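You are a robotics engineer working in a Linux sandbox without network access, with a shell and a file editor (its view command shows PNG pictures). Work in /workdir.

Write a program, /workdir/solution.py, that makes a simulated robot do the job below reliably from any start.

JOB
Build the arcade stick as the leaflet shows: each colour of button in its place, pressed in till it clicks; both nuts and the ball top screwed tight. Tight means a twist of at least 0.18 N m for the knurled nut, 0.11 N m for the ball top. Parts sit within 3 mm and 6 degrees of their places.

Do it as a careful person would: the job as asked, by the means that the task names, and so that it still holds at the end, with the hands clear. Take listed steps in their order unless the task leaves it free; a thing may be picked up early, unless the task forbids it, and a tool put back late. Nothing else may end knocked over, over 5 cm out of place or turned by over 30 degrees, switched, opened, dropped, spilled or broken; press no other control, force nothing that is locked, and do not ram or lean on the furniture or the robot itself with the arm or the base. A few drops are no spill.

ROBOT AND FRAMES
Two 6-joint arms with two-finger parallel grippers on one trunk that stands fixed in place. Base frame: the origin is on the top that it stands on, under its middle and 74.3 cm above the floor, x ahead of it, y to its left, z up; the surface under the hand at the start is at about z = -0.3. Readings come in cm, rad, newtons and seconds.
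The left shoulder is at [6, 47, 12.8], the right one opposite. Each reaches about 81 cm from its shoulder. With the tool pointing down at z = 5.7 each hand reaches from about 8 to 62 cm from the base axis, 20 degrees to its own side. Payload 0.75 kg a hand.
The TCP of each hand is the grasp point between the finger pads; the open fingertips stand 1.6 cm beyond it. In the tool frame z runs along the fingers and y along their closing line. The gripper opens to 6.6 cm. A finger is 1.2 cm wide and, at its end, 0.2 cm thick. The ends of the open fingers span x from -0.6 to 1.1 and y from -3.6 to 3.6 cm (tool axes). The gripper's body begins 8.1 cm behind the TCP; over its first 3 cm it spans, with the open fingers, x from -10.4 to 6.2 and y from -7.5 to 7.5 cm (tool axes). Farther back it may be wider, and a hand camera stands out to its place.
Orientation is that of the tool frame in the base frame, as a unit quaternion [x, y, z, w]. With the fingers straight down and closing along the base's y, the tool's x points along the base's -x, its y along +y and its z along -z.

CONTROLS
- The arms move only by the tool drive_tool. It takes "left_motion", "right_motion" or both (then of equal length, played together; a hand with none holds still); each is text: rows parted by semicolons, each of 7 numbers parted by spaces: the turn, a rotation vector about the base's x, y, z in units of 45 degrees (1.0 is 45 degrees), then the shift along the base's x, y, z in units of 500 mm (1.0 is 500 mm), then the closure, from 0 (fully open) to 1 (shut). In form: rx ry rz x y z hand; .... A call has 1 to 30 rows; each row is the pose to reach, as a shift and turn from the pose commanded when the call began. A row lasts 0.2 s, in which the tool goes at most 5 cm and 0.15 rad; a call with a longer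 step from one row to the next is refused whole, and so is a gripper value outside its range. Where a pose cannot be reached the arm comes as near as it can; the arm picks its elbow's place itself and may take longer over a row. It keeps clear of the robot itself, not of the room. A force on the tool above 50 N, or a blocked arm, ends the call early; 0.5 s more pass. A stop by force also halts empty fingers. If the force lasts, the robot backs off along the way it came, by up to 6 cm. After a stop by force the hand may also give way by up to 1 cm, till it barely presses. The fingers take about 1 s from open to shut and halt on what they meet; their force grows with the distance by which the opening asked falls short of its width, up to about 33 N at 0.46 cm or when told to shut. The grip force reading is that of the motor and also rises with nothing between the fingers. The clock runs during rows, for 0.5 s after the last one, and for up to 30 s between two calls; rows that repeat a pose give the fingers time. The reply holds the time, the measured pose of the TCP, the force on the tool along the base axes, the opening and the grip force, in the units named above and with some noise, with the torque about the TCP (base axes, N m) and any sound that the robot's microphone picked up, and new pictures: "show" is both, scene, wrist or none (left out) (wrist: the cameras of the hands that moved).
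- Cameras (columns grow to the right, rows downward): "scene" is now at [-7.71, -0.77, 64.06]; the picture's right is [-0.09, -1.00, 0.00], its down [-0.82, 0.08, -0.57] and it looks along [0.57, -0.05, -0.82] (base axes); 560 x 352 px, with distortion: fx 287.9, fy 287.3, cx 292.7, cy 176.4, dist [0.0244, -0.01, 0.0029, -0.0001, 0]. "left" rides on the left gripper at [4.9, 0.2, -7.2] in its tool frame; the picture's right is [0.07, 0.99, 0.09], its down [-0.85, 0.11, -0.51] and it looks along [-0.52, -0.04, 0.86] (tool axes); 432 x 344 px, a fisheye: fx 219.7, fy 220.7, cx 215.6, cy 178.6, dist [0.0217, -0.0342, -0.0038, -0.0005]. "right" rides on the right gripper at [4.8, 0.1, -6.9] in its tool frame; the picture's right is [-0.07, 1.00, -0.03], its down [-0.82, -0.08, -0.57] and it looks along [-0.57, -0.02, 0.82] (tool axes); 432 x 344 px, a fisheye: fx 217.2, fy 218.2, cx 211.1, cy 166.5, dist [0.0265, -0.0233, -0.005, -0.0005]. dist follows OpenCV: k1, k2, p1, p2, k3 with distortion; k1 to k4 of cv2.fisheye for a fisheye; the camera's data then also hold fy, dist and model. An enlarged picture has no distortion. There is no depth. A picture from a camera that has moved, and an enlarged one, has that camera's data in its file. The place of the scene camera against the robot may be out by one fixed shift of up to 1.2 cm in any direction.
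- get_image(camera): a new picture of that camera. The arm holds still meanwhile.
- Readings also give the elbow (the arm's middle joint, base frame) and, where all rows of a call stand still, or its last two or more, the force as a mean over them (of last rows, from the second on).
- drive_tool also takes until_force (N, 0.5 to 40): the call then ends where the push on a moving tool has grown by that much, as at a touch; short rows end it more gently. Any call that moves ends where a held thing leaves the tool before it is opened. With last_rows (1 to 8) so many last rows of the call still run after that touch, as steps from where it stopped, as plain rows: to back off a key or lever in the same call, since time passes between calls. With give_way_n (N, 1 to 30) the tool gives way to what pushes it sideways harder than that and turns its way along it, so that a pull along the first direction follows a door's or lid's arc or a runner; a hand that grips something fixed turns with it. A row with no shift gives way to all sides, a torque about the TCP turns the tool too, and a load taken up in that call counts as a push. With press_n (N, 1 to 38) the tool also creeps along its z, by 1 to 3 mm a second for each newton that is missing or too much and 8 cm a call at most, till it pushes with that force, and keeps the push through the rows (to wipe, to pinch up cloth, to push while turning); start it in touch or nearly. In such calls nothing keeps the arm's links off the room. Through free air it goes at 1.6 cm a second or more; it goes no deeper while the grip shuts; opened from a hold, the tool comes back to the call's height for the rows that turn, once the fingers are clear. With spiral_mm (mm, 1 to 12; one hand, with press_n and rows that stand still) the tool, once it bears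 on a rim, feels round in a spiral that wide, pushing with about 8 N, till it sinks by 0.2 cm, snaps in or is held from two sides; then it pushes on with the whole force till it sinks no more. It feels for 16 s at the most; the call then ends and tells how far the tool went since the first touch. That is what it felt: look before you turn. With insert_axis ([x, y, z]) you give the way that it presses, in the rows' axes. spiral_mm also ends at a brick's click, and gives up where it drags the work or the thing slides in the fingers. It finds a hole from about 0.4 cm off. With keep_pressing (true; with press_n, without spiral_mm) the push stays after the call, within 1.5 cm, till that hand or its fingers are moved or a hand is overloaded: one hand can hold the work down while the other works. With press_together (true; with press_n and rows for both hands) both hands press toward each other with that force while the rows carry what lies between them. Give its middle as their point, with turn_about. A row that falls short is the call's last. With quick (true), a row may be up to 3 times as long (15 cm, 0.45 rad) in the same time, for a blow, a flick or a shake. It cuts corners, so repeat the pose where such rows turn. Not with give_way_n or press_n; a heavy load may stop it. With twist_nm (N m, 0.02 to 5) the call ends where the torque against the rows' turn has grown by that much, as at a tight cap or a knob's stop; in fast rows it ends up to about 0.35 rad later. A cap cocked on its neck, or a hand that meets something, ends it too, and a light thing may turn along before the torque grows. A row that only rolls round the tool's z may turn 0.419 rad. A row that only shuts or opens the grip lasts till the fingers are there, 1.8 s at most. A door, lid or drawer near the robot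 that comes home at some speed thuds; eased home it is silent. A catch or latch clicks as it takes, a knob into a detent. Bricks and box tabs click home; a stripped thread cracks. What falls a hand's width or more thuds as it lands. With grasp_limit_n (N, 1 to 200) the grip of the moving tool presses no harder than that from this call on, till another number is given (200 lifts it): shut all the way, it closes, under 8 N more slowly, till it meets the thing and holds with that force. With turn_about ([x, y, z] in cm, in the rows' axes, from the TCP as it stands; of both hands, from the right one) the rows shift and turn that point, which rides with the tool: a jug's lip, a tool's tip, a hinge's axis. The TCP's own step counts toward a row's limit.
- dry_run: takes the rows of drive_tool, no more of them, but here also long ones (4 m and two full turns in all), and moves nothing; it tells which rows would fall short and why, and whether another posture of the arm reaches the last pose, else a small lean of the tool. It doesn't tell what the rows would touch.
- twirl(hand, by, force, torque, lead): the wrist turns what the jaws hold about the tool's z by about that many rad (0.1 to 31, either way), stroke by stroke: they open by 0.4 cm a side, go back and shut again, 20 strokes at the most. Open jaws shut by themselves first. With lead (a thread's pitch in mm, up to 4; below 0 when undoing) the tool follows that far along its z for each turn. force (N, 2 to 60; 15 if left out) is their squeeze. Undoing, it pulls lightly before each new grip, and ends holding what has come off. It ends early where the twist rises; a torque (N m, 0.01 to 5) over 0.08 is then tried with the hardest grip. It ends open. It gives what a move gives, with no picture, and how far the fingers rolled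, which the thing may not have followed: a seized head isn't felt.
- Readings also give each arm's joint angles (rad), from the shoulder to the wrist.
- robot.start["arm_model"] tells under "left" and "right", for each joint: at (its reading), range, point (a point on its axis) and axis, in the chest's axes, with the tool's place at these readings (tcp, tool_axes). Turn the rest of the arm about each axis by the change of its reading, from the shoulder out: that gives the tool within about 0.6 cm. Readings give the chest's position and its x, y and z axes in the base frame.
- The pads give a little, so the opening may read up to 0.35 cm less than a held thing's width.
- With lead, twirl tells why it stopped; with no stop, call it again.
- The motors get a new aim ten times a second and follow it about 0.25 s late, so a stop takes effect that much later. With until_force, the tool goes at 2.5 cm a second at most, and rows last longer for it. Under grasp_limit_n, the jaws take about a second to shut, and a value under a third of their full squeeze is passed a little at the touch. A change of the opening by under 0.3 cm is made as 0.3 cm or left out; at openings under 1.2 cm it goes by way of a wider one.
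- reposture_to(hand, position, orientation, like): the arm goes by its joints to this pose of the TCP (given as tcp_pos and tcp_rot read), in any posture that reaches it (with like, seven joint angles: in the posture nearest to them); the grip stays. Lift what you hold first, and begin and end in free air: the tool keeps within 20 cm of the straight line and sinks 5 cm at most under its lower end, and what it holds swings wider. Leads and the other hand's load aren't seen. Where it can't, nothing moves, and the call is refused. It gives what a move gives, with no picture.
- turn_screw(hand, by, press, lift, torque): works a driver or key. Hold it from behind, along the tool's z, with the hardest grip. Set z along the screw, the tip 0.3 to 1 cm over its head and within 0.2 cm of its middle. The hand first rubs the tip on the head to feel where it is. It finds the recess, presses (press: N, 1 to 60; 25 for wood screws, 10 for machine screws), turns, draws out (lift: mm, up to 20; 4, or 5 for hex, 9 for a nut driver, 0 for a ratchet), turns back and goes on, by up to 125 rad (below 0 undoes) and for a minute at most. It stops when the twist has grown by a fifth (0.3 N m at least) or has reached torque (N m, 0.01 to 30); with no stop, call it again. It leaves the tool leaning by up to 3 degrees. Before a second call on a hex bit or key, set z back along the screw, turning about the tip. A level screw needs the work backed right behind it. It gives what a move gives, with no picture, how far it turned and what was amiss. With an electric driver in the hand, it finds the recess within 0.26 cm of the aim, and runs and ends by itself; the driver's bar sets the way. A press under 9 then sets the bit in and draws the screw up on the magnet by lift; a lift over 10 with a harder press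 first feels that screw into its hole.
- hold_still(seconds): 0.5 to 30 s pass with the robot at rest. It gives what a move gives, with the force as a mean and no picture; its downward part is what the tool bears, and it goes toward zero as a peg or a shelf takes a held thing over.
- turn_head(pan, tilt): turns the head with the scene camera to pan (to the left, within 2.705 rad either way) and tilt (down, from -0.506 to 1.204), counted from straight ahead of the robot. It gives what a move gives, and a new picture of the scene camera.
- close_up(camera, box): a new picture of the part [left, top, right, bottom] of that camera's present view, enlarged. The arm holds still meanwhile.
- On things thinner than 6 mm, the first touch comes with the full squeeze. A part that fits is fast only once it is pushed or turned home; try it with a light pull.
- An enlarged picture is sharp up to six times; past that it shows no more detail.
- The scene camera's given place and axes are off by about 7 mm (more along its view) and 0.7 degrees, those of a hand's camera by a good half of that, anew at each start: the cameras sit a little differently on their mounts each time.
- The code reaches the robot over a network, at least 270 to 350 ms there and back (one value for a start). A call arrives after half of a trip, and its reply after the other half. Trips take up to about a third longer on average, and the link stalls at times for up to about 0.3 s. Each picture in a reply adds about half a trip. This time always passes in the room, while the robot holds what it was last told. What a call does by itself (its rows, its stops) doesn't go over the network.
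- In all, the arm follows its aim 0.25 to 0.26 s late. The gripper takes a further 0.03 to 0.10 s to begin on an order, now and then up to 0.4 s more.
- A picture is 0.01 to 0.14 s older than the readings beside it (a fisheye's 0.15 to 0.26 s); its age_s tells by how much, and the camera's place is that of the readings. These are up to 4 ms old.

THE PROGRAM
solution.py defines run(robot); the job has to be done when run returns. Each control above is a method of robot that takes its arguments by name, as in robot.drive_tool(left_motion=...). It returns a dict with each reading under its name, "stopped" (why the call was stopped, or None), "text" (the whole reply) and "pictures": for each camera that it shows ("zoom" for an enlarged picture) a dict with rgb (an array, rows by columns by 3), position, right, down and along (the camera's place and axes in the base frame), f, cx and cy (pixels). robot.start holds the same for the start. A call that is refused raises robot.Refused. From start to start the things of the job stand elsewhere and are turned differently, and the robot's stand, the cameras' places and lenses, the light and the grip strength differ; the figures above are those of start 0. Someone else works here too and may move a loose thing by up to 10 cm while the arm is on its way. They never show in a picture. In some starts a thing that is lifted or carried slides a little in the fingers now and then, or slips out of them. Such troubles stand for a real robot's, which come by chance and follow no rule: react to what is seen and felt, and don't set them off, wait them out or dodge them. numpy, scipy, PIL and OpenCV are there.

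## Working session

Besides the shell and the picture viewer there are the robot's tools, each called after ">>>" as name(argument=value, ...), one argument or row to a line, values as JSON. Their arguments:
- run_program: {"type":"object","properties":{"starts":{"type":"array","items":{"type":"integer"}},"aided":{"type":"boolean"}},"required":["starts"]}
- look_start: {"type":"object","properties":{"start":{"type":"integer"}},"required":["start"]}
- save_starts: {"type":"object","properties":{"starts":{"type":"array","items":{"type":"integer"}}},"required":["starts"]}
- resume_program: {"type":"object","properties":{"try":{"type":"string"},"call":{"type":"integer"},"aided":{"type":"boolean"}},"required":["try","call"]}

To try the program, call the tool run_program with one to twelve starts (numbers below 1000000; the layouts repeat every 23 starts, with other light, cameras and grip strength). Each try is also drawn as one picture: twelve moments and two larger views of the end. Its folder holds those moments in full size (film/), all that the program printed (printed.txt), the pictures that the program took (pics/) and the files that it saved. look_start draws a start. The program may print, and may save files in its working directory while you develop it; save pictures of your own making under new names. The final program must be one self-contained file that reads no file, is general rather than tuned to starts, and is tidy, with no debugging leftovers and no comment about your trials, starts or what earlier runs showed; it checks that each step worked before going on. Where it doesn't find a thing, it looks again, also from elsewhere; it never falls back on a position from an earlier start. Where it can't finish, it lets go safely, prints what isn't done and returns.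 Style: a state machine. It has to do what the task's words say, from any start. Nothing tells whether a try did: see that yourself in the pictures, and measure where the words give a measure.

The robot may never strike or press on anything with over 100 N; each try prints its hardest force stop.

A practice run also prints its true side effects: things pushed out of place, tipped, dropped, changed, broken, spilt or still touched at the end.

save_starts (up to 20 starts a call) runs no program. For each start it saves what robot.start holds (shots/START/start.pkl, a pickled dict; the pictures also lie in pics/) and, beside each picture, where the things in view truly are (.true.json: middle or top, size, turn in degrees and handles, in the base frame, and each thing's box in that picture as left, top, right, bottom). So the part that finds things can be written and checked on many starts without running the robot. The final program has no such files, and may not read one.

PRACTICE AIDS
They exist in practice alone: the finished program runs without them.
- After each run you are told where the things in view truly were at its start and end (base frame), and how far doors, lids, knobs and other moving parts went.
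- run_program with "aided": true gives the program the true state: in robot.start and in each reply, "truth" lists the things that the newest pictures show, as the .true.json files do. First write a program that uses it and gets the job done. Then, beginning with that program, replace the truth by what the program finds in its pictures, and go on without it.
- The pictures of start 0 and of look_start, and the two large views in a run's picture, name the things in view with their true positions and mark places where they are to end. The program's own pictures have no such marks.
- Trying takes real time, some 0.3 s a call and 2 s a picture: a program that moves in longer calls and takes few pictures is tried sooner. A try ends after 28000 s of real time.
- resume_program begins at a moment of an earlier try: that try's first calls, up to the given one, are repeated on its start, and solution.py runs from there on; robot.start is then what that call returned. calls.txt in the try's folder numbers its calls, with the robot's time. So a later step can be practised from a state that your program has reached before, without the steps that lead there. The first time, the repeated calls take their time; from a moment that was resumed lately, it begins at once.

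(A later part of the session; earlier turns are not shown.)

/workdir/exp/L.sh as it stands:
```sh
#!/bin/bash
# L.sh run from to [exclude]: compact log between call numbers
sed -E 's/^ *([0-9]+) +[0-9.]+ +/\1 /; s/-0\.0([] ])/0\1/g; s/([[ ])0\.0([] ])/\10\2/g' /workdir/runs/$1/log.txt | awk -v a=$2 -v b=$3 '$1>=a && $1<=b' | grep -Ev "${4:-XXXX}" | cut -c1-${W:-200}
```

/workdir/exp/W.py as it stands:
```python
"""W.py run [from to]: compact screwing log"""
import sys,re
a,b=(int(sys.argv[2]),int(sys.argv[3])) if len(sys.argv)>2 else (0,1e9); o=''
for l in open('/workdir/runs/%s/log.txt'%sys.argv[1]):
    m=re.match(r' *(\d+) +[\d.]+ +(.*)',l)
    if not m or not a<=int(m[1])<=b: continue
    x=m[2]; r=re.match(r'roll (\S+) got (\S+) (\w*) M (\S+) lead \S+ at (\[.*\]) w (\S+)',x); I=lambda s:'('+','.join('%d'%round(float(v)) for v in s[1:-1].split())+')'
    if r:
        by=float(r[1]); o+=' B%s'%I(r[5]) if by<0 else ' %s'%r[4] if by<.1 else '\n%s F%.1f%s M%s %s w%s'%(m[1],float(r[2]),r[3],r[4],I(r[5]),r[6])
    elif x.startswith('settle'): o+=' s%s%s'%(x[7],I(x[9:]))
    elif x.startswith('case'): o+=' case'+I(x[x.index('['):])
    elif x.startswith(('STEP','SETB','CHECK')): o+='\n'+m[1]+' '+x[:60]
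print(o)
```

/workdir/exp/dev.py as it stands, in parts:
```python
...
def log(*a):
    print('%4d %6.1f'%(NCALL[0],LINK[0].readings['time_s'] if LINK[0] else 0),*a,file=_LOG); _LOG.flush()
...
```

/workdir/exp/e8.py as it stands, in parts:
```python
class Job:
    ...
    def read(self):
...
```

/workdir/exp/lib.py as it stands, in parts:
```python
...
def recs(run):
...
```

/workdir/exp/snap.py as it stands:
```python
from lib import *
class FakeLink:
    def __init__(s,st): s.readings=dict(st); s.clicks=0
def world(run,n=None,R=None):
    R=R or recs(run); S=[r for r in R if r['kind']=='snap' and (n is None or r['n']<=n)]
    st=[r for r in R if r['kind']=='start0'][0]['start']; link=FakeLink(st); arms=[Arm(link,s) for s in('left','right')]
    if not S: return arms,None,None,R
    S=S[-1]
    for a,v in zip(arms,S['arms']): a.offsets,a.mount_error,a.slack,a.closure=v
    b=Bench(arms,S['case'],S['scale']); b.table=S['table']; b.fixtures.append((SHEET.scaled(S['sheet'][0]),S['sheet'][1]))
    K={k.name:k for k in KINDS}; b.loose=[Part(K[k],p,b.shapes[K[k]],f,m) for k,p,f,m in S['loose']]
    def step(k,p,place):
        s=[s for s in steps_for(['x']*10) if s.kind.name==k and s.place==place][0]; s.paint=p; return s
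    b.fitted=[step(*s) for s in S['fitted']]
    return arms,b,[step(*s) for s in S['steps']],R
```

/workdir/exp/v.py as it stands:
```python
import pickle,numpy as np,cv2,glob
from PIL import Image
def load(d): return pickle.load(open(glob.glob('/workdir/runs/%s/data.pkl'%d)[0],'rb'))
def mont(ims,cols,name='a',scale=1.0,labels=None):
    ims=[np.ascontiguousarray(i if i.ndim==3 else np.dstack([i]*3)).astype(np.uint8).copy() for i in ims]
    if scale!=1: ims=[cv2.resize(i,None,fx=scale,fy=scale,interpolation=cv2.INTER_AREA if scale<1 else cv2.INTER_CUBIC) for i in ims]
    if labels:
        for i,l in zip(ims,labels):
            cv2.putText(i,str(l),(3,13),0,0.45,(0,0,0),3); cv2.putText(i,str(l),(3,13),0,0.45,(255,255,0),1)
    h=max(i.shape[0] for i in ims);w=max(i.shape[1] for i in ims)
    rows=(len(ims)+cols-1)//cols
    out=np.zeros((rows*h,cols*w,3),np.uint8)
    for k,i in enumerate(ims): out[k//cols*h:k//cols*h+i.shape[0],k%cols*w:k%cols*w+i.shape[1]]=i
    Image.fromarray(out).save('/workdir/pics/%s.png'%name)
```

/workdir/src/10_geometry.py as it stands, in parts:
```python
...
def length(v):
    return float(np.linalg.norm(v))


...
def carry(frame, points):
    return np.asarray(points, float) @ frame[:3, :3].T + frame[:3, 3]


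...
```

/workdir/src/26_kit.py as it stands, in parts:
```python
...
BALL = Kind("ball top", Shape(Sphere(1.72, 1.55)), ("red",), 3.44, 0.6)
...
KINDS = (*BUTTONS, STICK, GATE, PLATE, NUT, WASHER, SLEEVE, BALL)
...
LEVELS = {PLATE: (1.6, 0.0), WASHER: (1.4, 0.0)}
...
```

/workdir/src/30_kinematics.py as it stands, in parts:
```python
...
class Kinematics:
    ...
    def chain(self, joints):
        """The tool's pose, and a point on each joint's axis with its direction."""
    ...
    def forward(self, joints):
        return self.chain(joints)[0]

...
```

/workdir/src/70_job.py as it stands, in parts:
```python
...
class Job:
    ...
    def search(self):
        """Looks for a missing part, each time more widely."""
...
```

```bash
cd /workdir && grep -l twirl exp/*.py; python3 exp/W.py 019_start11 | tail -n +14 | cut -c1-170 | head -42
```

```text
exp/e8.py
206 STEP red large button right cost 0.1 lean 0.00  r 41 44 s1(-1,0,0) s1(1,1,0) case(0,0,0,0,0,0) s1(0,0,0) case(0,0,0,0,0,0) case(0,0,-1,0,0,0)
231 CHECK 0.18 panel z 4.26 TRUE [-0.1 -0.4] z [2.6, 5.5] tilt 0 s1(-1,-1,-1) case(0,0,0,0,0,0)
238 CHECK 0.54 panel z 4.28 TRUE [-1.1 -0.4] z [2.5, 5.4] tilt 0
248 STEP white large button right cost 0.0 lean 0.00  r 29 40 s1(-1,0,0) s1(0,0,0) case(0,0,0,0,0,0) s1(-1,1,-1) case(0,0,0,0,0,0) case(0,0,0,0,0,0)
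268 CHECK 0.26 panel z 4.30 TRUE [-1.4 0.1] z [2.6, 5.5] tilt 0 s1(-1,0,-2) case(0,0,0,0,0,0)
276 CHECK 0.02 panel z 4.28 TRUE [-1.3 0.1] z [2.5, 5.4] tilt 0
276 STEP red large button right cost 0.1 lean 0.00  r 24 48 s1(0,1,0) s1(0,0,1) case(0,0,0,0,0,0) case(0,0,0,0,0,0)
293 CHECK 0.14 panel z 4.31 TRUE [0.7 0.5] z [2.6, 5.5] tilt 0 s1(-1,-1,-2) case(0,0,0,0,0,0)
301 CHECK 0.53 panel z 4.30 TRUE [0.7 1.5] z [2.5, 5.4] tilt 0
304 STEP white large button right cost 0.6 lean 0.00  r 15 45 s1(-2,0,0) s1(0,0,-1) case(1,0,0,0,0,0) case(0,0,0,0,0,0)
324 CHECK 0.05 panel z 4.29 TRUE [0.2 1.1] z [2.6, 5.5] tilt 0 s1(0,-1,-1) case(0,1,0,0,0,0)
332 CHECK -0.09 panel z 4.28 TRUE [0.2 1.1] z [2.5, 5.4] tilt 0
332 STEP yellow large button right cost 0.1 lean 0.00  r 34 41 s1(-1,0,-1) s1(1,0,1) case(-1,0,0,0,0,0) s1(1,-1,1) case(0,0,0,0,0,0) case(0,0,0,0,0,0)
354 CHECK 0.18 panel z 4.28 TRUE [-0.7 0.5] z [2.6, 5.5] tilt 0 s1(0,-1,-2) case(0,0,0,0,0,0)
362 CHECK 0.01 panel z 4.29 TRUE [-0.7 0.5] z [2.5, 5.4] tilt 0
362 STEP green large button right cost 0.1 lean 0.00  r 26 37 s1(2,-2,-2) s1(-1,-1,1) case(0,0,0,0,0,0) s1(-1,0,1) case(0,0,0,0,0,0) case(0,0,0,0,0,0)
384 CHECK 0.55 panel z 4.31 TRUE [-1.9 1.0] z [2.6, 5.5] tilt 0 s2(1,0,-1) case(0,0,0,0,0,0)
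394 CHECK 0.47 panel z 4.28 TRUE [-1.9 1.0] z [2.5, 5.4] tilt 0
394 STEP joystick unit left cost 0.1 lean 0.00  r 33 52
397 SETBACK grasp the joystick unit is not where it was
408 STEP joystick unit left cost 0.1 lean 0.00  r 25 52 s1(1,-1,2) s1(-1,1,2) case(1,0,0,0,0,0) case(0,0,0,0,0,0)
424 CHECK -0.18 panel z 4.28 TRUE [2.2 0.2] z [1.1, 9.1] tilt 0
424 STEP square gate left cost 0.0 lean 0.00  r 32 52 s1(0,0,0) s1(-1,0,1) case(0,0,0,0,0,0) s1(1,0,-1) s2(1,0,0) case(0,0,0,0,0,0) case(0,0,0,0,0,0)
446 CHECK -0.04 panel z 4.29 TRUE [2.3 0.2] z [3.6, 4.3] tilt 0
446 STEP mounting plate left cost 1.8 lean 0.00  r 39 52 s1(-1,0,-1) s1(0,1,0) case(0,0,0,0,0,0) s1(1,-1,-1) s1(-1,1,1) case(0,0,0,0,0,0) case(0,0,0,0,0,0)
468 CHECK 0.01 panel z 4.30 TRUE [1.1 0.2] z [4.4, 4.9] tilt 0
490 STEP knurled nut left cost 2.8 lean 0.00  r 19 55 s1(-1,0,0) s1(0,0,0) case(0,0,0,0,0,0) s2(1,0,0) case(0,0,0,0,0,0)
507 F1.5 M0.03 (-1,1,13) w2.31 case(0,-1,0,0,0,0)
511 CHECK 0.65 panel z 4.30 TRUE [1.9 -0.5] z [5.4, 6.7] tilt 0 case(-1,0,0,0,0,0) s2(0,1,1)
518 F4.7 M0.08 (-2,3,8) w2.24 B(0,2,6) s2(-1,1,2)
524 F4.4STOP M-0.02 (-4,4,10) w2.31 B(-5,2,9) s4(2,0,5) -0.01 0.07 0.05 0.02 0.04 0.01 0.02 0.02 0.04 0.04 B(2,4,12) s2(0,-1,2)
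547 F4.7 M0.02 (-1,4,9) w2.24 B(-2,1,5) s1(0,0,2)
552 F0.6STOP M-0.03 (-4,5,9) w2.30 B(-3,5,10) s1(1,-1,-2) 0.06 0.03 0.03 0.02 0.02 0.04 0.05 0.04 0.03 0.06 B(-4,7,7) s2(0,0,-1)
572 F4.7 M0.04 (-7,8,7) w2.26 B(-10,4,5) s2(0,1,2)
578 F4.7 M0.04 (-4,8,10) w2.27 B(-3,7,5) s2(0,1,-1)
584 F3.2STOP M-0.03 (-8,11,7) w2.29 B(-10,12,13) s3(0,0,0) 0.01 -0.01 0.02 0.03 0.05 0.02 -0.01 0.01 -0.04 0.00 B(-18,12,12) s1(-1,1,0)
605 F0.6STOP M-0.02 (-18,17,7) w2.26 B(-17,18,7) s4(1,-1,4) 0.08 0.04 -0.00 0.02 0.01 0.07 0.01 0.04 0.04 -0.02 B(-15,16,12) s2(0,-1,0)
628 F4.7 M0.12 (-18,17,8) w2.27 B(-19,15,5) s2(-1,0,-2)
634 F3.7STOP M-0.03 (-8,26,13) w0.00 B(-20,20,18) case(-5,0,0,0,0,-3)
639 CHECK 0.14 panel z 4.31 TRUE [0.8 -0.1] z [4.9, 6.2] tilt 0
653 STEP knurled nut left cost 3.5 lean 0.00  r 15 49
657 SETBACK grasp something is in the hand's way
```

```bash
cd /workdir && grep -n "STEP ball" runs/019_start2/log.txt runs/019_start5/log.txt | cut -c1-120; n=$(grep "STEP ball" runs/019_start2/log.txt | head -1 | awk '{print $1}'); W=110 exp/L.sh 019_start2 $n $((n+34)); echo; n=$(grep "STEP ball" runs/019_start5/log.txt | tail -1 | awk '{print $1}'); W=110 exp/L.sh 019_start5 $n $((n+24))
```

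```text
runs/019_start2/log.txt:637: 897 1879.9 STEP ball top left cost 0.0 lean 0.00  r 26 44
runs/019_start5/log.txt:549: 821 1953.3 STEP ball top left cost 0.0 lean 0.00  r 37 53
897 case 0.74 318 [0.7 0.3 2.2 0.3 0.6 -0.3]
897 CHECK -0.03 panel z 5.26 TRUE [2.8 0.9] z [5.7, 8.7] tilt 0
897 STEP ball top left cost 0 lean 0.00  r 26 44
899 hover 1.00 [1.3 4.7 -7.1 0 0 0.0]
900 settle 1 [0 1.5 -0.6]
901 settle 1 [-0.6 0.5 0.1]
904 held 1.00 [-1.7 0.3 2.6 -0.1 -0.1 0] open 3.20/3.40
906 held 0.56 [0 0.0 0 0 0 0.0] open 3.20/3.40
906 case 0.82 231 [-0.9 -0.4 -2.3 -0.4 -0.4 0.3]
906 sight miss [-0.5 2.9 0] z 5.85 TRUE [5.3 -1.0] z [10.4, 13.8] tilt 2
907 settle 1 [-0.4 -0.2 -0.5]
908 held 0.83 [-1.2 -0.2 1.3 0 -0.1 0] open 3.20/3.40
908 case 0.81 225 [0 0.3 0 -0.3 -0.3 0]
908 sight miss [1.7 -0.4 0] z 5.41 TRUE [4.3 2.0] z [9.8, 13.2] tilt 2
909 trim 6 miss [-0.2 0.2 0] z 5.32 F 3
910 trim 6 miss [0 0.1 0] z 5.32 F 7
911 trim 6 miss [0 0.0 0] z 5.31 F 8
912 trim 6 miss [0.1 0 0.0] z 5.30 F 10
913 sink 6 miss [0 0.0 0] z 5.30 F 16
914 sink 8 miss [0 0 0] z 5.29 F 13
915 sink 10 sway 1.0 miss [-0.2 -0.1 0] z 5.29 F 16
916 sink 11 sway 1.5 miss [-0.8 0.2 0] z 5.27 F 19
917 sink 12 sway 2.0 miss [-0.9 0.1 0] z 5.26 F 13
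918 sink 12 sway 2.5 miss [-0.9 0 0] z 5.26 F 21
919 sink 12 sway 3.0 miss [-1.4 0 0] z 5.27 F 22
919 SETBACK insert the ball top catches on its way in
923 held 0.61 [0.1 0 0.1 0 0 0.0] open 3.19/3.40
923 case 0.86 280 [0.1 0.3 0.2 -0.2 -0.2 0]
923 sight miss [1.2 -2.4 0] z 6.21 TRUE [5.4 4.0] z [10.5, 14.0] tilt 4
924 settle 1 [-0.9 0.3 0.1]
925 held 0.80 [0.1 0 0.1 0 0 0] open 3.19/3.40
925 case 0.84 279 [0 0.1 0 -0.1 -0.1 0.1]
925 sight miss [0.8 0 0] z 5.33 TRUE [5.5 2.0] z [9.6, 13.1] tilt 4
926 trim 6 miss [0.5 0.1 0] z 5.33 F 4
927 trim 6 miss [0 0.4 0] z 5.32 F 7
928 trim 6 miss [-0.6 0.7 0] z 5.31 F 8
929 trim 6 miss [-0.9 0.7 0] z 5.32 F 9
930 sink 6 miss [-1.0 0.6 0] z 5.31 F 12
931 sink 8 miss [-1.3 0.8 0] z 5.30 F 12

821 >> dry_run ['every row is in reach']
821 STEP ball top left cost 0 lean 0.00  r 37 53
823 hover 1.00 [2.5 -4.1 1.7 0 0.0 0]
824 settle 1 [-0.7 0.8 -1.4]
825 settle 1 [-0.2 0.2 0.3]
828 held 1.00 [-0.2 0.2 2.5 0 0 0] open 3.23/3.34
830 held 0.90 [0 0.1 -0.8 0 0 0.0] open 3.23/3.34
830 case 0.78 278 [-0.3 0.4 -0.2 0 0.2 0.1]
830 sight miss [-0.6 1.8 0] z 5.34 TRUE [3.1 -1.4] z [10.0, 13.4] tilt 2
831 trim 6 miss [0.9 -1.5 0] z 4.56 F -0
832 sink 6 miss [-0.5 1.5 0] z 4.68 F 2
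833 sink 8 miss [0 -0.7 0] z 4.68 F -4
834 sink 10 sway 1.0 miss [0.7 0.1 0] z 4.62 F -2
835 sink 11 sway 1.5 miss [0.6 0.4 0] z 4.40 F 2
836 sink 8 miss [0.7 0.2 0] z 4.41 F -4
837 roll 1.50 got 1.506  M 0.08 lead -4 at [-1.4 -1.1 46.6] w 3.20 g 33
837 release miss [2.5 1.1 0] z 4.33
841 case 0.89 305 [0.5 -1.1 -0.3 0.9 -0.1 -0.1]
841 CHECK 0.54 panel z 4.70 TRUE [-0.2 -0.4] z [9.2, 12.3] tilt 0
844 case 0.87 303 [-0.6 -0.1 0.1 0.2 -0.2 0.1]
845 settle 1 [0.2 1.2 0.7]
```

```bash
cd /workdir/exp && cat Q.py; python3 Q.py 019_start2:899,904,908 019_start5:823,828,830; sed -n 75,165p ../src/22_shapes.py
```

```text
"""Q.py run:n,n -> crops about the held/hover fit"""
from lib import *
ims=[]
for arg in sys.argv[1:]:
    run,ns=arg.split(':'); R=recs(run); sc=[r['scale'] for r in R if r['kind'] in('cal','snap')][0]; ns=[int(n) for n in ns.split(',')]
    for v in views([r for r in R if r['n'] in ns or r['kind']=='cal']):
        it=[([k for k in KINDS if k.name==r['name']][0].shape.scaled(sc),r['frame']) for r in R if r['kind']=='fit' and r['n']==v.n and r['name']!='case']
        im=overlay(v,it,k=3,dim=False,crop=int(os.environ.get('S',330))); cv2.putText(im,'%s:%d'%(run[4:],v.n),(4,14),0,.45,(255,255,0),1); ims.append(im)
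mont(ims,int(os.environ.get('C',3)),'a')
        enter, leave = np.clip(np.sort(levels / (eye[2] - points[:, 2] + 1e-9), axis=0), 0, 1)
        leave = np.minimum(leave, enter + 2 * length(self.half) / length(eye))
        shares = enter[:, None] + (leave - enter)[:, None] * np.linspace(0.03, 1, 9)
        inside = self._flat_distance(points[:, None] + shares[..., None] * (eye - points)[:, None])
        return (leave - enter > 1e-5) & (inside.min(1) < -0.005)


class Sphere:
    """A ball whose middle lies at a height on the upright axis."""

    solid, stripe = True, False

    def __init__(self, radius, height):
        self.radius, self.middle = radius, Z * height
        self.half, self.top = np.array([radius, radius]), height + radius

    def scaled(self, scale):
        return Sphere(self.radius * scale, self.middle[2] * scale)

    def hull(self):
        heights, angles = np.linspace(-1, 1, 120), np.arange(120) * 2.39996
        spread = np.sqrt(1 - heights**2)
        return self.middle + self.radius * np.c_[spread * np.cos(angles), spread * np.sin(angles), heights]

    def distance(self, points):
        return np.linalg.norm(points - self.middle, axis=-1) - self.radius

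    def edges(self, eye):
        sine = min(self.radius / length(eye - self.middle), 0.99)
        facing = turn_between(Z, eye - self.middle)
        angles = np.linspace(0, 2 * math.pi, 64, endpoint=False)
        circle = np.c_[np.cos(angles), np.sin(angles), np.zeros(64)]
        points = self.radius * (circle * math.sqrt(1 - sine**2) + Z * sine)
        return self.middle + points @ facing.T, np.cross(Z, circle) @ facing.T

    def hides(self, points, eye):
        return np.zeros(len(points), bool)


class Shape:
    """A thing made of prisms and spheres."""

    def __init__(self, *pieces):
        self.pieces = pieces
        self.solids = [piece for piece in pieces if piece.solid]
        self.height = max(piece.top for piece in pieces)
        self.radius = max(np.linalg.norm(piece.hull()[:, :2], axis=1).max() for piece in pieces)
        self.core = max(piece.half.min() for piece in pieces)

    def scaled(self, scale):
        return Shape(*(piece.scaled(scale) for piece in self.pieces))

    def distance(self, points):
        return np.min([piece.distance(points) for piece in self.solids], axis=0)

    def edges(self, eye):
        """Visible edge points, their directions, and which of them are printed stripes."""
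        found = [piece.edges(eye) for piece in self.pieces]
        points, along = (np.vstack(arrays) for arrays in zip(*found))
        stripe = np.repeat([piece.stripe for piece in self.pieces], [len(f[0]) for f in found])
        hidden = np.zeros(len(points), bool)
        for piece in self.solids:
            hidden |= piece.hides(points, eye)
        return points[~hidden], along[~hidden], stripe[~hidden]


class Fingers:
    """The two fingers in the tool frame, at a given opening."""

    # Points of one finger: x, the distance outward from its gripping face, z.
    LINES = np.array([[[0.65, 0.0, 1.60], [-0.20, 0.0, 1.60]],
                      [[-0.52, 0.14, 1.51], [-0.93, 0.14, -1.39]],
                      [[0.85, 0.14, 1.51], [1.43, 1.44, -1.39]]])
    BODY = np.array([[0.85, 0.0, 1.6], [-0.4, 0.0, 1.6], [0.85, 0.12, 1.6], [-0.4, 0.12, 1.6],
                     [3.1, 0.0, -4.3], [-1.1, 0.0, -4.3], [3.1, 2.1, -4.3], [-1.1, 2.1, -4.3],
                     [3.1, 0.0, -6.5], [-1.1, 0.0, -6.5], [3.1, 2.1, -6.5], [-1.1, 2.1, -6.5]])

    def __init__(self, opening):
        self.opening = opening

    def both(self, points):
        return [(points + Y * self.opening / 2) * [1, side, 1] for side in (1, -1)]

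    def edges(self, eye):
        counts = (10, 24, 24)
        points = np.vstack([np.linspace(a, b, n) for (a, b), n in zip(self.LINES, counts)])
        along = np.repeat(unit(self.LINES[:, 1] - self.LINES[:, 0]), counts, axis=0)
        points = np.vstack(self.both(points))
        return points, np.vstack([along, along * [1, -1, 1]]), np.zeros(len(points), bool)
```

View /workdir/pics/a.png

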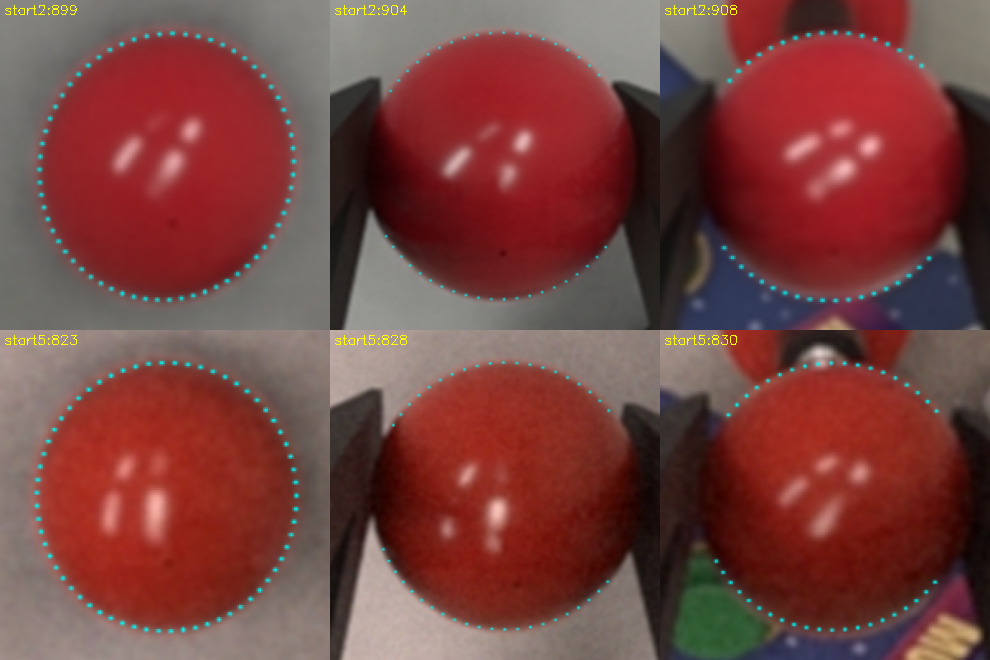

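```bash
cd /workdir/exp && cat > g28.py <<'EOF'
from lib import *
import collections,glob,json
H=collections.defaultdict(list); G=collections.defaultdict(list); PS=collections.defaultdict(list)
for d in sorted(glob.glob('../runs/019_*')):
    run=d.split('/')[-1]; R=recs(run); S=[r for r in R if r['kind']=='snap']
    if not S: continue
    tb=S[0]['table']; sc=S[0]['scale']; last=None
    for r in R:
        if r['kind']=='fit' and r['what']=='hover':
            k=[k for k in KINDS if k.name==r['name']][0]; z=r['frame'][2,3]-tb-LEVELS.get(k,(0,))[0]*sc; H[r['name']].append(z); PS[run].append(z)
    L=open(d+'/log.txt').read().split('\n'); name=None
    for l in L:
        if 'STEP' in l: name=[k.name for k in KINDS if k.name in l][0]
        m=re.search(r'held \S+ \[(.*)\] open (\S+)/(\S+)',l)
        if m and name: G[name].append([*map(float,m[1].split()[:3]),10*(float(m[2])-float(m[3]))]); name=None
for k in H: print('%-15s n%2d hover z %.2f+-%.2f'%(k,len(H[k]),np.mean(H[k]),np.std(H[k])),'held',np.mean(G[k],0).round(1),np.std(G[k],0).round(1))
print(' '.join('%s %.2f+-%.2f'%(k[9:],np.mean(v),np.std(v)) for k,v in PS.items()))
out=[]
for s in range(20):
    T=json.load(open(glob.glob('../shots/%d/pics/*scene.true.json'%s)[0])); T=T if isinstance(T,list) else T['things']
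    c=[t for t in T if 'case' in t['name']]; b=[t for t in T if 'ball' in t['name']]
    if c and b: out.append(np.array(b[0]['size'])/(max(c[0]['size'])/32))
print(np.mean(out,0),len(out))
EOF
python3 g28.py; cat ../src/24_fitting.py
```

```text
small button    n17 hover z -0.15+-0.08 held [ 0.9 -0.  -0.3 -1.5] [0.8 0.3 0.6 0.2]
large button    n48 hover z -0.17+-0.10 held [ 0.9 -0.  -0.2 -1.5] [0.5 0.3 0.6 0.1]
joystick unit   n 7 hover z -0.02+-0.11 held [-0.  -0.2 -0.2 -0.4] [0.6 0.2 0.5 0.2]
square gate     n 4 hover z -0.08+-0.03 held [ 0.2  0.1  0.6 -1. ] [0.4 0.3 0.4 0.2]
mounting plate  n 5 hover z -0.35+-0.69 held [-0.1  0.4  0.2 -0.7] [0.2 0.5 0.4 0.2]
knurled nut     n 7 hover z 0.09+-0.11 held [ 0.9  0.1 -0.8 -1. ] [0.6 0.3 0.9 0.3]
dust washer     n 2 hover z -0.02+-0.03 held [-0.2  0.2  0.3 -1.7] [0.2 0.1 0.2 0.5]
shaft sleeve    n 2 hover z 0.02+-0.09 held [ 0.4  0.2  0.7 -1.1] [0.1 0.  0.3 0.3]
ball top        n 2 hover z -0.30+-0.02 held [-1.   0.2  2.6 -1.5] [0.8 0.  0.1 0.4]
0 -0.24+-0.40 1 -0.15+-0.06 10 -0.16+-0.00 11 -0.15+-0.15 2 -0.13+-0.14 5 -0.07+-0.12 8 -0.09+-0.03 9 -0.10+-0.10
[3.45 3.29 3.27] 20
# --------------------------------------------------------------------------
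# Fitting a shape's edges to a picture
# --------------------------------------------------------------------------

WARMTH = np.array([0.6, 0.4, -0.7], np.float32)
PROFILE_STEP = 0.5


@dataclass
class Fit:
    """A fitted pose, the share of its edges that the picture bears out, and its weight."""

    frame: np.ndarray
    support: float
    count: int
    information: np.ndarray


def outline_in(view, shape, frame):
    """The edge points that the picture shows: places, pixels, normals and stripe marks."""
    to_camera = inverse(view.pose) @ frame
    points, along, stripe = shape.edges(inverse(to_camera)[:3, 3])
    pixels = view.project_local(carry(to_camera, points))
    tangents = unit(view.project_local(carry(to_camera, points + 0.01 * along)) - pixels)
    return points, pixels, tangents[:, ::-1] * [1, -1], stripe


def edge_offsets(view, pixels, normals, stripe, reach, pixels_per_cm):
    """How far along each normal the picture's edge lies, and how clear it is (0 to 1)."""
    offsets = np.arange(-reach - 6, reach + 6.01, PROFILE_STEP)
    grid = pixels[:, None] + normals[:, None] * offsets[None, :, None]
    sideways = (normals[:, ::-1] * [1, -1])[:, None] * min(1.5, 0.07 * pixels_per_cm)
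    profile = (view.sample(grid - sideways) + view.sample(grid) + view.sample(grid + sideways)) / 3
    slope = ndimage.gaussian_filter1d(profile, 0.8 / PROFILE_STEP, axis=1, order=1) / PROFILE_STEP
    strength = np.linalg.norm(slope, axis=2)
    if stripe.any():
        width = np.clip(0.08 * pixels_per_cm, 0.9, 3.0) / PROFILE_STEP
        warm = profile[stripe] @ WARMTH
        strength[stripe] = (ndimage.gaussian_filter1d(warm, width, axis=1)
                            - ndimage.gaussian_filter1d(warm, 1.8 * width, axis=1))
    before, here, after = strength[:, :-2], strength[:, 1:-1], strength[:, 2:]
    offsets = offsets[1:-1]
    peak = (here > before) & (here >= after) & (here > view.grain) & (np.abs(offsets) <= reach)
    merit = np.where(peak, np.sqrt(np.abs(here)) * np.exp(-(offsets / reach) ** 2), 0.0)
    rows, best = np.arange(len(pixels)), merit.argmax(1)
    a, b, c = before[rows, best], here[rows, best], after[rows, best]
    fine = np.clip(0.5 * (a - c) / np.minimum(a - 2 * b + c, -1e-6), -1, 1)
    floor = ndimage.minimum_filter1d(here, int(8 / PROFILE_STEP) + 1, axis=1)[rows, best]
    clarity = np.clip((b - floor) / (1.2 * view.grain) - 0.5, 0, 1) * peak[rows, best]
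    return offsets[best] + PROFILE_STEP * fine, clarity


def refine(view, shape, frame, spread, prior=None, reaches=(5, 4, 3, 2, 2)):
    """Draws the shape onto the picture's edges; spread is the doubt about the prior pose."""
    prior = frame if prior is None else prior
    stiffness = np.diag(1 / np.asarray(spread, float) ** 2)
    for reach in reaches:
        points, pixels, normals, stripe = outline_in(view, shape, frame)
        shown = view.shows(pixels)
        if shown.sum() < 12:
            return Fit(frame, 0.0, 0, np.zeros((6, 6)))
        points, pixels, normals = points[shown], pixels[shown], normals[shown]
        scale = view.pixels_per_cm(carry(frame, points.mean(0)))
        miss, clarity = edge_offsets(view, pixels, normals, stripe[shown], reach, scale)
        moved = [view.project(carry(nudged(frame, step), points)) for step in 1e-4 * np.eye(6)]
        jacobian = ((np.array(moved) - pixels) * normals).sum(2).T / 1e-4
        away, step = step_between(prior, frame), np.zeros(6)
        for width in (0.6, 0.4, 0.3):
            weight = 2 * clarity / (1 + ((miss - jacobian @ step) / (width * reach)) ** 2) ** 2
            information = jacobian.T @ (jacobian * weight[:, None])
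            step = np.linalg.solve(information + stiffness, jacobian.T @ (weight * miss) - stiffness @ away)
        frame = nudged(frame, step)
    tolerance = max(0.9, 0.035 * scale)
    borne = clarity * (np.abs(miss - jacobian @ step) < tolerance)
    return Fit(frame, float(borne.mean()), int(borne.sum()), information)


def best_shifts(view, shape, frame, reach_cm, keep=1, anywhere=False):
    """The shifts in the picture at which the shape's edges fit best, with their merits."""
    points, pixels, normals, stripe = outline_in(view, shape, frame)
    shown = np.flatnonzero(view.shows(pixels) | anywhere)
    if len(shown) < 12:
        return []
    shown = shown[::len(shown) // 200 + 1]
    reach = reach_cm * view.pixels_per_cm(carry(frame, points[shown].mean(0)))
    stride = 1 if reach < 12 else 2 if reach < 36 else 3
    steps = stride * np.arange(-int(reach / stride) - 1, int(reach / stride) + 2)
    shifts = np.stack(np.meshgrid(steps, steps), -1).reshape(-1, 2)
    spots = np.rint(pixels[shown]).astype(int) + shifts[:, None]
    columns, rows = np.clip(spots, 0, [view.width - 1, view.height - 1]).transpose(2, 0, 1)
    slant = np.arctan2(normals[shown, 1], normals[shown, 0])
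    layers = np.where(stripe[shown], EDGE_LAYERS, np.rint(slant / math.pi * EDGE_LAYERS) % EDGE_LAYERS)
    merit = view.edge_maps(stride)[layers.astype(int), rows, columns].mean(1).reshape(len(steps), -1)
    peaks = np.flatnonzero(merit == ndimage.maximum_filter(merit, 5))
    peaks = peaks[np.argsort(-merit.flat[peaks])[:keep]]
    return [(float(merit.flat[i]), shifts[i]) for i in peaks]


def slid(view, frame, anchor, shift, level):
    """The frame moved so that its anchor point shifts by so many pixels."""
    point = carry(frame, anchor)
    pixel = view.project(point) + shift
    if level:
        return shifted(frame, view.on_level(pixel, point[2]) - point)
    return shifted(frame, view.eye + view.rays(pixel) * length(point - view.eye) - point)


def track(view, shape, frame, spread, reach_cm, level=True, anchor=None):
    """Finds the shape near where it is expected."""
    anchor = Z * shape.height * 0.6 if anchor is None else anchor
    shifts = best_shifts(view, shape, frame, reach_cm, keep=2)
    starts = [frame] + [slid(view, frame, anchor, shift, level) for _, shift in shifts]
    return max((refine(view, shape, start, spread, frame) for start in starts), key=lambda fit: fit.support)
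```

```bash
cd /workdir/exp && cat > g29.py <<'EOF'
from lib import *
import collections,glob,json
E=collections.defaultdict(list)
for d in sorted(glob.glob('../runs/%s_*'%sys.argv[1])):
    run=d.split('/')[-1]; R=recs(run); S=[r for r in R if r['kind']=='snap']
    if not S: continue
    sc=S[0]['scale']; T={r['n']:r['truth'] for r in R if r['kind']=='call' and r['truth']}
    C={r['n']:r['frame'] for r in R if r['kind']=='fit' and r['what']=='case'}
    for r in R:
        if r['kind']=='fit' and r['what']=='held' and r['n'] in C and r['n'] in T:
            c=[t for t in T[r['n']] if 'case' in t['name']]; k=[k for k in KINDS if k.name==r['name']][0]
            me=[t for t in T[r['n']] if (t['name'][-4:]==k.name[-4:] or t['name'][:5]==k.name[:5]) and length((t['centre']-r['frame'][:3,3])[:2])<2]
            if not c or not me: continue
            mid=carry(r['frame'],Z*k.shape.height*sc/2)
            e=(mid-C[r['n']][:3,3])-(np.array(me[0]['centre'])-c[0]['centre']-Z*1.7*sc)
            E[k.name].append(e[2]); 
            if k is BALL: print(run,r['n'],e.round(2),me[0]['centre'],c[0]['centre'],C[r['n']][2,3].round(2))
for k in E: print(k,len(E[k]),'%.2f+-%.2f'%(np.mean(E[k]),np.std(E[k])))
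EOF
python3 g29.py 019 | awk 'NR<=3 || NR>=14'
```

```text
019_start2 906 [-0.28 -0.14  0.07] [37.8, 15.6, 12.1] [37.6, 5.8, 3.2] 5.03
019_start2 908 [-0.4  -0.07  0.2 ] [37.7, 15.9, 11.5] [37.6, 5.8, 3.2] 5.03
019_start2 923 [-0.39 -0.05  0.15] [37.8, 16.1, 12.3] [37.6, 5.8, 3.2] 5.06
019_start2 1015 [-0.24  0.03  0.23] [38.1, 15.9, 11.5] [37.8, 6.0, 3.2] 5.02
019_start5 830 [-0.15 -0.09 -0.19] [32.3, 0.4, 11.7] [34.0, -9.0, 3.0] 4.71
large button 71 -0.22+-0.06
joystick unit 5 -0.05+-0.08
square gate 8 -0.06+-0.04
mounting plate 6 -0.08+-0.03
knurled nut 11 -0.12+-0.08
dust washer 4 -0.13+-0.05
shaft sleeve 4 -0.07+-0.12
ball top 15 0.13+-0.11
```

```bash
cd /workdir/exp && cat P.py; python3 P.py 019_start2:908 019_start5:830
```

```text
"""P.py run:n,n,... [run:n...] -> pics/a.png with fits drawn; env C=cols, K=scale, RAW=1"""
from lib import *
ims=[]
for arg in sys.argv[1:]:
    run,ns=arg.split(':'); R=recs(run); sc=[r['scale'] for r in R if r['kind'] in('cal','snap')]; sc=sc[0] if sc else 1; ns=[int(n) for n in ns.split(',')]
    V=views([r for r in R if r['n'] in ns or r['kind']=='cal'])
    for v in V:
        it=[((PANEL if r['name']=='case' else [k for k in KINDS if k.name==r['name']][0].shape).scaled(sc),r['frame']) for r in R if r['kind']=='fit' and r['n']==v.n]
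        im=overlay(v,[] if os.environ.get('RAW') else it,k=float(os.environ.get('K',1)),dim=False); cv2.putText(im,'%s:%d'%(run[4:],v.n),(4,14),0,.45,(255,255,0),1); ims.append(im)
mont(ims,int(os.environ.get('C',3)),'a')
```

View /workdir/pics/a.png

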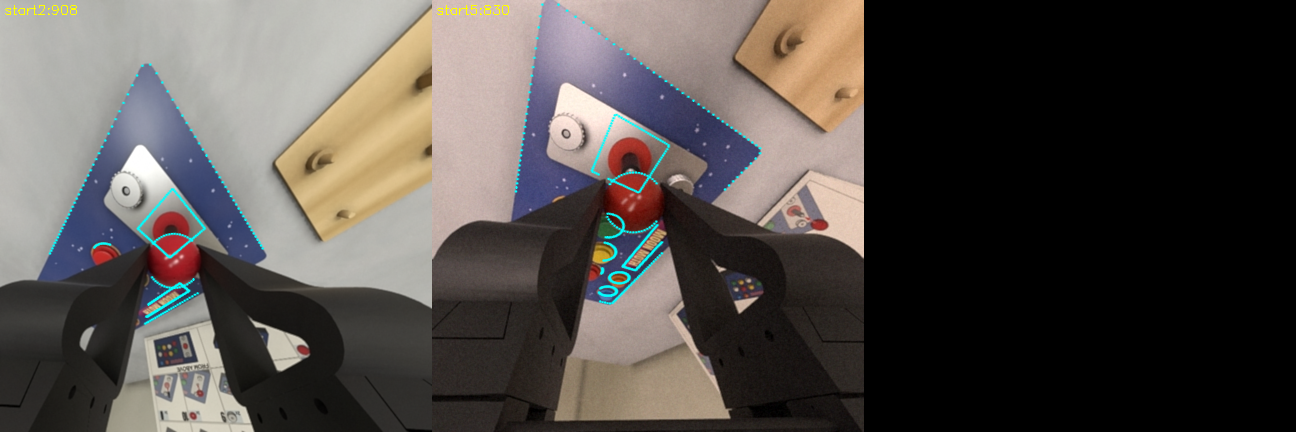

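```bash
cd /workdir && n=$(grep "STEP mount" runs/019_start0/log.txt | head -1 | awk '{print $1}'); W=150 exp/L.sh 019_start0 $n $((n+200)) "dry_run|turn_head|case 0" | head -40
```

```text
546 STEP mounting plate left cost 2.0 lean 0.00 RELAY r 40 37
549 hover 0.84 [-4.5 5.7 -3.6 1.2 -0.1 -0.1]
551 settle 2 [-0.2 -1.3 -0.1]
553 settle 2 [1.1 0.6 1.0]
556 held 0.90 [0.1 1.2 -0.4 -0.9 0.2 0.1] open 5.99/6.05
558 settle 1 [0.7 -0.1 1.0]
562 STEP mounting plate right cost 2.7 lean 0.08  r 60 52
566 hover 0.89 [-0.2 0.6 -0.6 0.1 0 0.4]
567 settle 1 [0.8 0.5 -1.3]
570 settle 3 [-0.5 -0.4 0.3]
572 >> drive_tool ['stopped in row 6 (right hand): the held thing left the tool; the commanded pose is now the measured one']
572 SETBACK grasp a move was stopped: stopped in row 6 (right hand): the held thing left the tool; the commanded pose is now the measured one
```

```bash
cd /workdir/exp && python3 P.py 019_start0:549,556,566; python3 - <<'EOF'
from lib import *
R=recs('019_start0')
for r in R:
    if r['kind']=='call' and 554<=r['n']<=575:
        s='left' if r['n']<563 else 'right'
        print(r['n'],r['control'][:5],r['st'][s+'_tcp_pos'],r['st'][s+'_gripper_width'],r['st'][s+'_ft_force'],[(t['centre'],t.get('foot_top_z'),t.get('tilt')) for t in r['truth'] or [] if 'plate' in t['name']])
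print([r['table'] for r in R if r['kind']=='snap'][-1],[(r['n'],r['frame'][:3,3].round(2)) for r in R if r['kind']=='fit' and r['n']==566],[(r['n'],r['got'][:3,3].round(2)) for r in R if r['kind']=='move' and r['n']==570])
EOF
```

```text
554 drive [35.4, 20.19, 2.76] 5.99 [-5.0, 4.7, 2.1] []
555 drive [35.48, 20.17, 5.35] 5.99 [-0.5, -0.5, -7.3] []
556 close [35.48, 20.17, 5.35] 5.99 [-0.5, -0.5, -7.3] [([35.3, 20.1, 4.2], [3.9, 4.5], 1)]
557 drive [18.39, 12.65, 3.61] 5.99 [1.1, -1.4, 3.0] []
558 drive [18.29, 12.38, 1.89] 5.99 [0.9, -1.9, 4.1] []
559 drive [18.22, 12.37, 1.22] 5.99 [0.7, 0.0, 7.1] []
560 drive [18.01, 12.33, 1.22] 6.53 [-1.2, -0.8, 13.4] []
561 drive [18.21, 12.24, 4.21] 6.6 [-0.7, 0.3, -7.6] []
562 dry_r [18.21, 12.24, 4.21] 6.6 [-0.7, 0.3, -7.6] []
563 drive [30.57, -57.73, 28.08] 6.6 [8.6, -3.2, 4.1] []
564 drive [17.39, 11.24, 3.23] 6.6 [-3.9, -20.3, -0.6] []
565 drive [17.4, 11.46, 2.97] 6.6 [-1.9, -13.5, 0.7] []
566 close [17.4, 11.46, 2.97] 6.6 [-1.9, -13.5, 0.7] [([17.9, 12.3, -0.1], [-0.3, 0.2], 0)]
567 drive [17.88, 12.1, 2.36] 6.6 [-5.5, -22.7, -1.2] []
568 drive [17.74, 11.99, 1.61] 6.6 [4.7, 25.2, -0.2] []
569 drive [17.71, 12.01, 1.84] 6.6 [-4.8, -21.6, -1.3] []
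570 drive [17.76, 12.02, 1.75] 6.6 [-4.2, -17.4, 0.5] []
571 drive [17.82, 12.16, 1.7] 5.99 [-1.0, -2.6, 7.1] []
572 drive [17.77, 12.05, 3.94] 0.97 [2.9, 13.2, 2.4] []
573 drive [17.81, 11.96, 3.63] 6.6 [-1.8, -9.9, -1.8] []
574 drive [17.53, 10.92, 6.46] 6.6 [-1.3, -0.7, -5.2] []
575 drive [17.58, 11.12, 7.18] 6.6 [5.7, 25.9, 1.2] []
-0.24086038781837615 [(566, array([18.  , 12.04, -0.3 ]))] [(570, array([17.95, 11.94,  1.5 ]))]
```

View /workdir/pics/a.png

```text
The path /workdir/pics/a.png does not exist. Please provide a valid path.
```

```bash
cd /workdir && python3 - <<'EOF'
import glob,re
for d in sorted(glob.glob('runs/01[4-9]_*')):
    try: L=open(d+'/log.txt').read().split('\n')
    except: continue
    k=0;n=0;o=[]
    for l in L:
        if 'STEP' in l: k=0; name=l.split('STEP')[1][:22]
        if 'left the tool' in l and '>>' in l or 'thud' in l: o.append(l.split()[0]+name+' LEFT')
        m=re.search(r'held \S+ \[(.*)\] open',l)
        if m:
            k+=1; v=[float(x) for x in m[1].split()]; n+=k==1
            if k<=2 and (max(map(abs,v[:3]))>(2.4 if k==1 else 1.2) or max(map(abs,v[3:]))>2): o.append('%s%s #%d %s'%(l.split()[0],name,k,m[1]))
    print(d[5:],n,o)
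EOF
cat runs/019_start0/printed.txt | head; ls runs/019_start0
```

```text
014_start11 0 []
014_start12 0 []
014_start13 0 []
014_start14 0 []
014_start3 0 []
014_start6 0 []
015_start12 6 ['137 green large button le #2 -2.8 0.5 -2.0 1.2 3.3 -0.0', '160 joystick unit left co #1 2.0 0.5 -1.7 -0.2 -3.3 -2.3']
015_start13 4 ['92 orange small button l #2 -0.6 0.2 -0.6 -0.5 2.8 0.0', '122 green large button ri #1 2.8 -0.2 -0.8 -0.2 -1.8 -0.0', '124 green large button ri #2 -1.7 0.6 0.7 0.6 1.6 -0.0']
015_start3 6 ['107 orange small button r #2 -1.3 0.0 0.8 0.0 -0.0 -0.0', '133 green large button ri #1 3.0 0.3 -0.7 0.5 -0.7 0.0', '135 green large button ri #2 -2.8 -0.1 1.1 -0.5 0.5 0.0', '260 knurled nut left cost #2 -1.0 -0.2 1.1 -0.0 2.1 -0.0']
015_start6 6 []
016_start12 1 ['8 knurled nut left cost #1 -1.1 0.5 3.5 0.0 -1.2 -0.0']
017_start12 1 ['8 knurled nut left cost #1 -0.5 0.5 2.6 -0.3 -1.8 0.0']
018_start12 1 ['13 knurled nut left cost #2 -0.6 0.3 0.8 -0.3 3.9 -0.0', '159 knurled nut left cost LEFT']
019_start0 14 ['293 red large button righ #2 -0.4 -0.1 -2.8 0.3 0.2 -0.0', '353 yellow large button r #2 -0.5 0.0 -3.9 -0.0 0.1 0.0', '414 joystick unit left co LEFT', '572 mounting plate right  LEFT']
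019_start1 7 ['182 yellow large button r #2 -0.6 0.2 1.3 1.0 -0.1 -0.0']
019_start10 0 []
019_start11 15 ['634 knurled nut left cost LEFT', '801 knurled nut left cost LEFT', '814 knurled nut left cost LEFT', '839 knurled nut left cost LEFT']
019_start2 18 ['225 yellow large button l #2 -0.9 -0.0 0.4 -0.2 2.7 -0.0', '904 ball top left cost 0. #1 -1.7 0.3 2.6 -0.1 -0.1 -0.0']
019_start4 0 []
019_start5 18 ['828 ball top left cost 0. #1 -0.2 0.2 2.5 -0.0 -0.0 0.0']
019_start7 0 []
019_start8 6 []
019_start9 7 []
GRASP: a move was stopped: stopped in row 7 (left hand): the held thing left the tool; the commanded pose is now the measured one
GRASP: a move was stopped: stopped in row 6 (right hand): the held thing left the tool; the commanded pose is now the measured one
CHOOSE: no hand can bring the mounting plate to its place
CHOOSE: no hand can bring the mounting plate to its place
CHOOSE: no hand can bring the mounting plate to its place
CHOOSE: no hand can bring the mounting plate to its place
CHOOSE: no hand can bring the mounting plate to its place
CHOOSE: no hand can bring the mounting plate to its place
Not done: mounting plate, knurled nut, knurled nut, dust washer, shaft sleeve, ball top
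calls.txt
film
film.png
log.txt
pics
printed.txt
rec.pkl
solution.py
```

```bash
cd /workdir && W=260 exp/L.sh 019_start11 653 668 "dry_run" | head -12;  W=200 exp/L.sh 019_start11 770 803 "dry_run|turn_head" | head -20
```

```text
653 STEP knurled nut left cost 3.5 lean 0.00  r 15 49
655 >> drive_tool ["left hand out of reach, approached as far as the arm can: row 7 (row 7: the arm would meet the robot's body; short by 0.6 cm and 0 rad)"]
656 hover 0.90 [2.9 0.2 0.8 -0.2 -0.1 0]
657 >> drive_tool ["left hand out of reach, approached as far as the arm can: row 1 (row 1: the arm would meet the robot's body; short by 0.5 cm and 0 rad)"]
657 SETBACK grasp something is in the hand's way
770 roll 4.71 got 4.683  M 0.06 lead 31 at [-3.3 6.1 6.8] w 2.31 g 33
772 roll -4.69 got -4.658  M -0.03 lead 2 at [-2.5 4.3 5.4] w 3.20 g 0
775 settle 3 [0.1 -0.3 1.2]
777 roll 4.71 got 4.695  M -0.00 lead 19 at [-3.4 6.5 8.5] w 2.21 g 33
779 roll -4.70 got -4.681  M -0.01 lead 1 at [-2.4 5.7 5.4] w 3.21 g 0
781 settle 2 [-0.7 -0.6 -0.1]
783 roll 4.71 got 4.694  M 0.06 lead 21 at [-3.4 8.1 7.3] w 2.31 g 33
785 roll -4.69 got -4.665  M 0.02 lead -6 at [-3.4 7.5 5.4] w 3.12 g 0
787 settle 2 [-0.3 -0.7 0.6]
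789 roll 4.71 got 4.691  M 0.00 lead 24 at [-2.9 8.9 8.1] w 2.22 g 33
791 roll -4.69 got -4.670  M -0.02 lead -0 at [-1.6 8.9 5.2] w 3.22 g 0
793 settle 2 [0.6 0.1 -0.6]
795 roll 4.71 got 4.673  M 0.31 lead 42 at [-2.1 10.3 6.3] w 2.22 g 33
797 roll -4.69 got -4.658  M -0.00 lead 10 at [-0.7 9.9 5.4] w 3.22 g 0
799 settle 2 [0.9 -0.5 0.7]
801 >> drive_tool ['stopped in row 13 (left hand): the held thing left the tool; the commanded pose is now the measured one']
801 roll 4.71 got 3.286 STOP M 0.00 lead -0 at [-0.9 19.0 12.1] w 0.00 g 24
803 roll -3.29 got -3.281  M -0.18 lead -12 at [-15.1 13.3 18.3] w 3.11 g 0
```

```bash
cd /workdir/exp && python3 - <<'EOF'
from lib import *
R=recs('019_start11')
for r in R:
    if r['kind']=='move' and 654<=r['n']<=660: print(r['n'],len(r['path']),r['goal'][:3,3].round(2),r['got'][:3,3].round(2),((r['q1']-r['path'][-1])*1e3).round(0),(r['s1']*1e3).round(0))
print([(r['n'],r['st']['left_ft_force']) for r in R if r['kind']=='call' and 655<=r['n']<=658])
EOF
W=200 ./L.sh 019_start11 658 712 "turn_head|dry_run" | head -14
```

```text
655 43 [12.46 33.99  4.44] [12.38 34.12  6.48] [ 13. -64. -44.  -9. 110.  18.] [ 2. 11.  8. -2. -3.  2.]
657 8 [12.37 33.71  2.72] [12.45 34.19  6.39] [  -3. -132.  -70.  -13.  205.    5.] [-2. 11.  8.  2. -3. -2.]
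659 7 [12.43 34.22  9.39] [12.48 34.11  9.42] [ 5.  4. -3. -3. -2.  7.] [ -2. -11.  -8.   2.   3.  -2.]
[(655, [0.6, 2.0, 5.9]), (656, [0.6, 2.0, 5.9]), (657, [-2.3, 0.4, 7.1]), (658, [0.2, -0.9, 5.2])]
676 STEP knurled nut left cost 3.9 lean 0.16  r 15 49
678 hover 0.86 [0.3 0 -0.1 -0.1 -0.1 0]
679 settle 1 [0.2 0.4 0.6]
681 settle 2 [-0.3 0.6 -0.8]
684 held 0.80 [0.1 -0.1 0 0.0 0 0.0] open 2.30/2.37
686 held 0.80 [0 0.0 0 0 0 0.0] open 2.30/2.37
686 case 0.92 177 [1.3 0.1 0.1 -0.4 0.2 0]
686 sight miss [-1.2 -3.1 0] z 1.74 TRUE [3.2 4.0] z [6.1, 7.6] tilt 1
687 trim 0 miss [-0.3 -0.2 0] z 1.71 F -2
688 sink 6 miss [0.1 0.6 0] z 1.65 F 1
689 sink 8 miss [0.2 0.6 0] z 1.64 F 5
690 sink 10 sway 1.0 miss [0.4 0.8 0] z 1.13 F 3
691 sink 8 miss [0.4 0.8 0] z 0.97 F 8
692 sink 8 miss [0.4 0.8 0] z 0.97 F 7
```

```bash
cd /workdir/exp && cat > g30.py <<'EOF'
from snap import *
import glob
out=[]
for d in sorted(glob.glob('../runs/%s_*'%sys.argv[1])):
    run=d.split('/')[-1]; arms,b,st,R=world(run); A={a.side:a for a in arms}
    for r in R:
        if r['kind']=='move' and r['tag'] in('insert','grasp','screw'):
            a=A[r['side']]; P=np.array([a.chain.forward(q)[:3,3] for q in [r['q0'],*r['path']]])
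            if length((P[0]-P[-1])[:2])<8: continue
            k=len(P)-1
            while length((P[k-1]-P[-1])[:2])<0.3: k-=1
            out.append((P[k,2]-P[-1,2],(r['got']-r['goal'])[2,3],length((r['got']-r['goal'])[:2,3]),length((P[-1]-a.chain.shoulder)[:2])))
o=np.array(out)
for lo,hi in((-1,.05),(.05,1),(1,2),(2,3),(3,5),(5,30)):
    for r0,r1 in((0,38),(38,70)):
        s=o[(o[:,0]>=lo)&(o[:,0]<hi)&(o[:,3]>r0)&(o[:,3]<r1)]
        if len(s): print(lo,hi,r0,len(s),'z %.2f+-%.2f min %.2f  xy %.2f max %.2f'%(s[:,1].mean(),s[:,1].std(),s[:,1].min(),s[:,2].mean(),s[:,2].max()))
EOF
python3 g30.py 019
```

```text
-1 0.05 0 18 z 0.61+-0.53 min -0.22  xy 0.25 max 0.55
-1 0.05 38 2 z -0.97+-0.00 min -0.97  xy 0.16 max 0.20
0.05 1 0 15 z 0.26+-0.41 min -0.54  xy 0.28 max 0.44
0.05 1 38 22 z -0.83+-0.60 min -1.66  xy 0.25 max 0.68
1 2 0 15 z 0.29+-0.55 min -0.50  xy 0.20 max 0.42
1 2 38 19 z -0.61+-0.43 min -1.54  xy 0.16 max 0.33
2 3 0 2 z 0.28+-1.04 min -0.77  xy 0.35 max 0.49
2 3 38 2 z -0.27+-0.64 min -0.91  xy 0.21 max 0.27
3 5 0 16 z 0.37+-0.52 min -0.59  xy 0.21 max 0.45
3 5 38 57 z -0.14+-0.44 min -0.95  xy 0.20 max 0.46
5 30 0 7 z 0.97+-0.51 min 0.31  xy 0.20 max 0.42
5 30 38 9 z -0.21+-0.46 min -0.95  xy 0.40 max 0.55
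```

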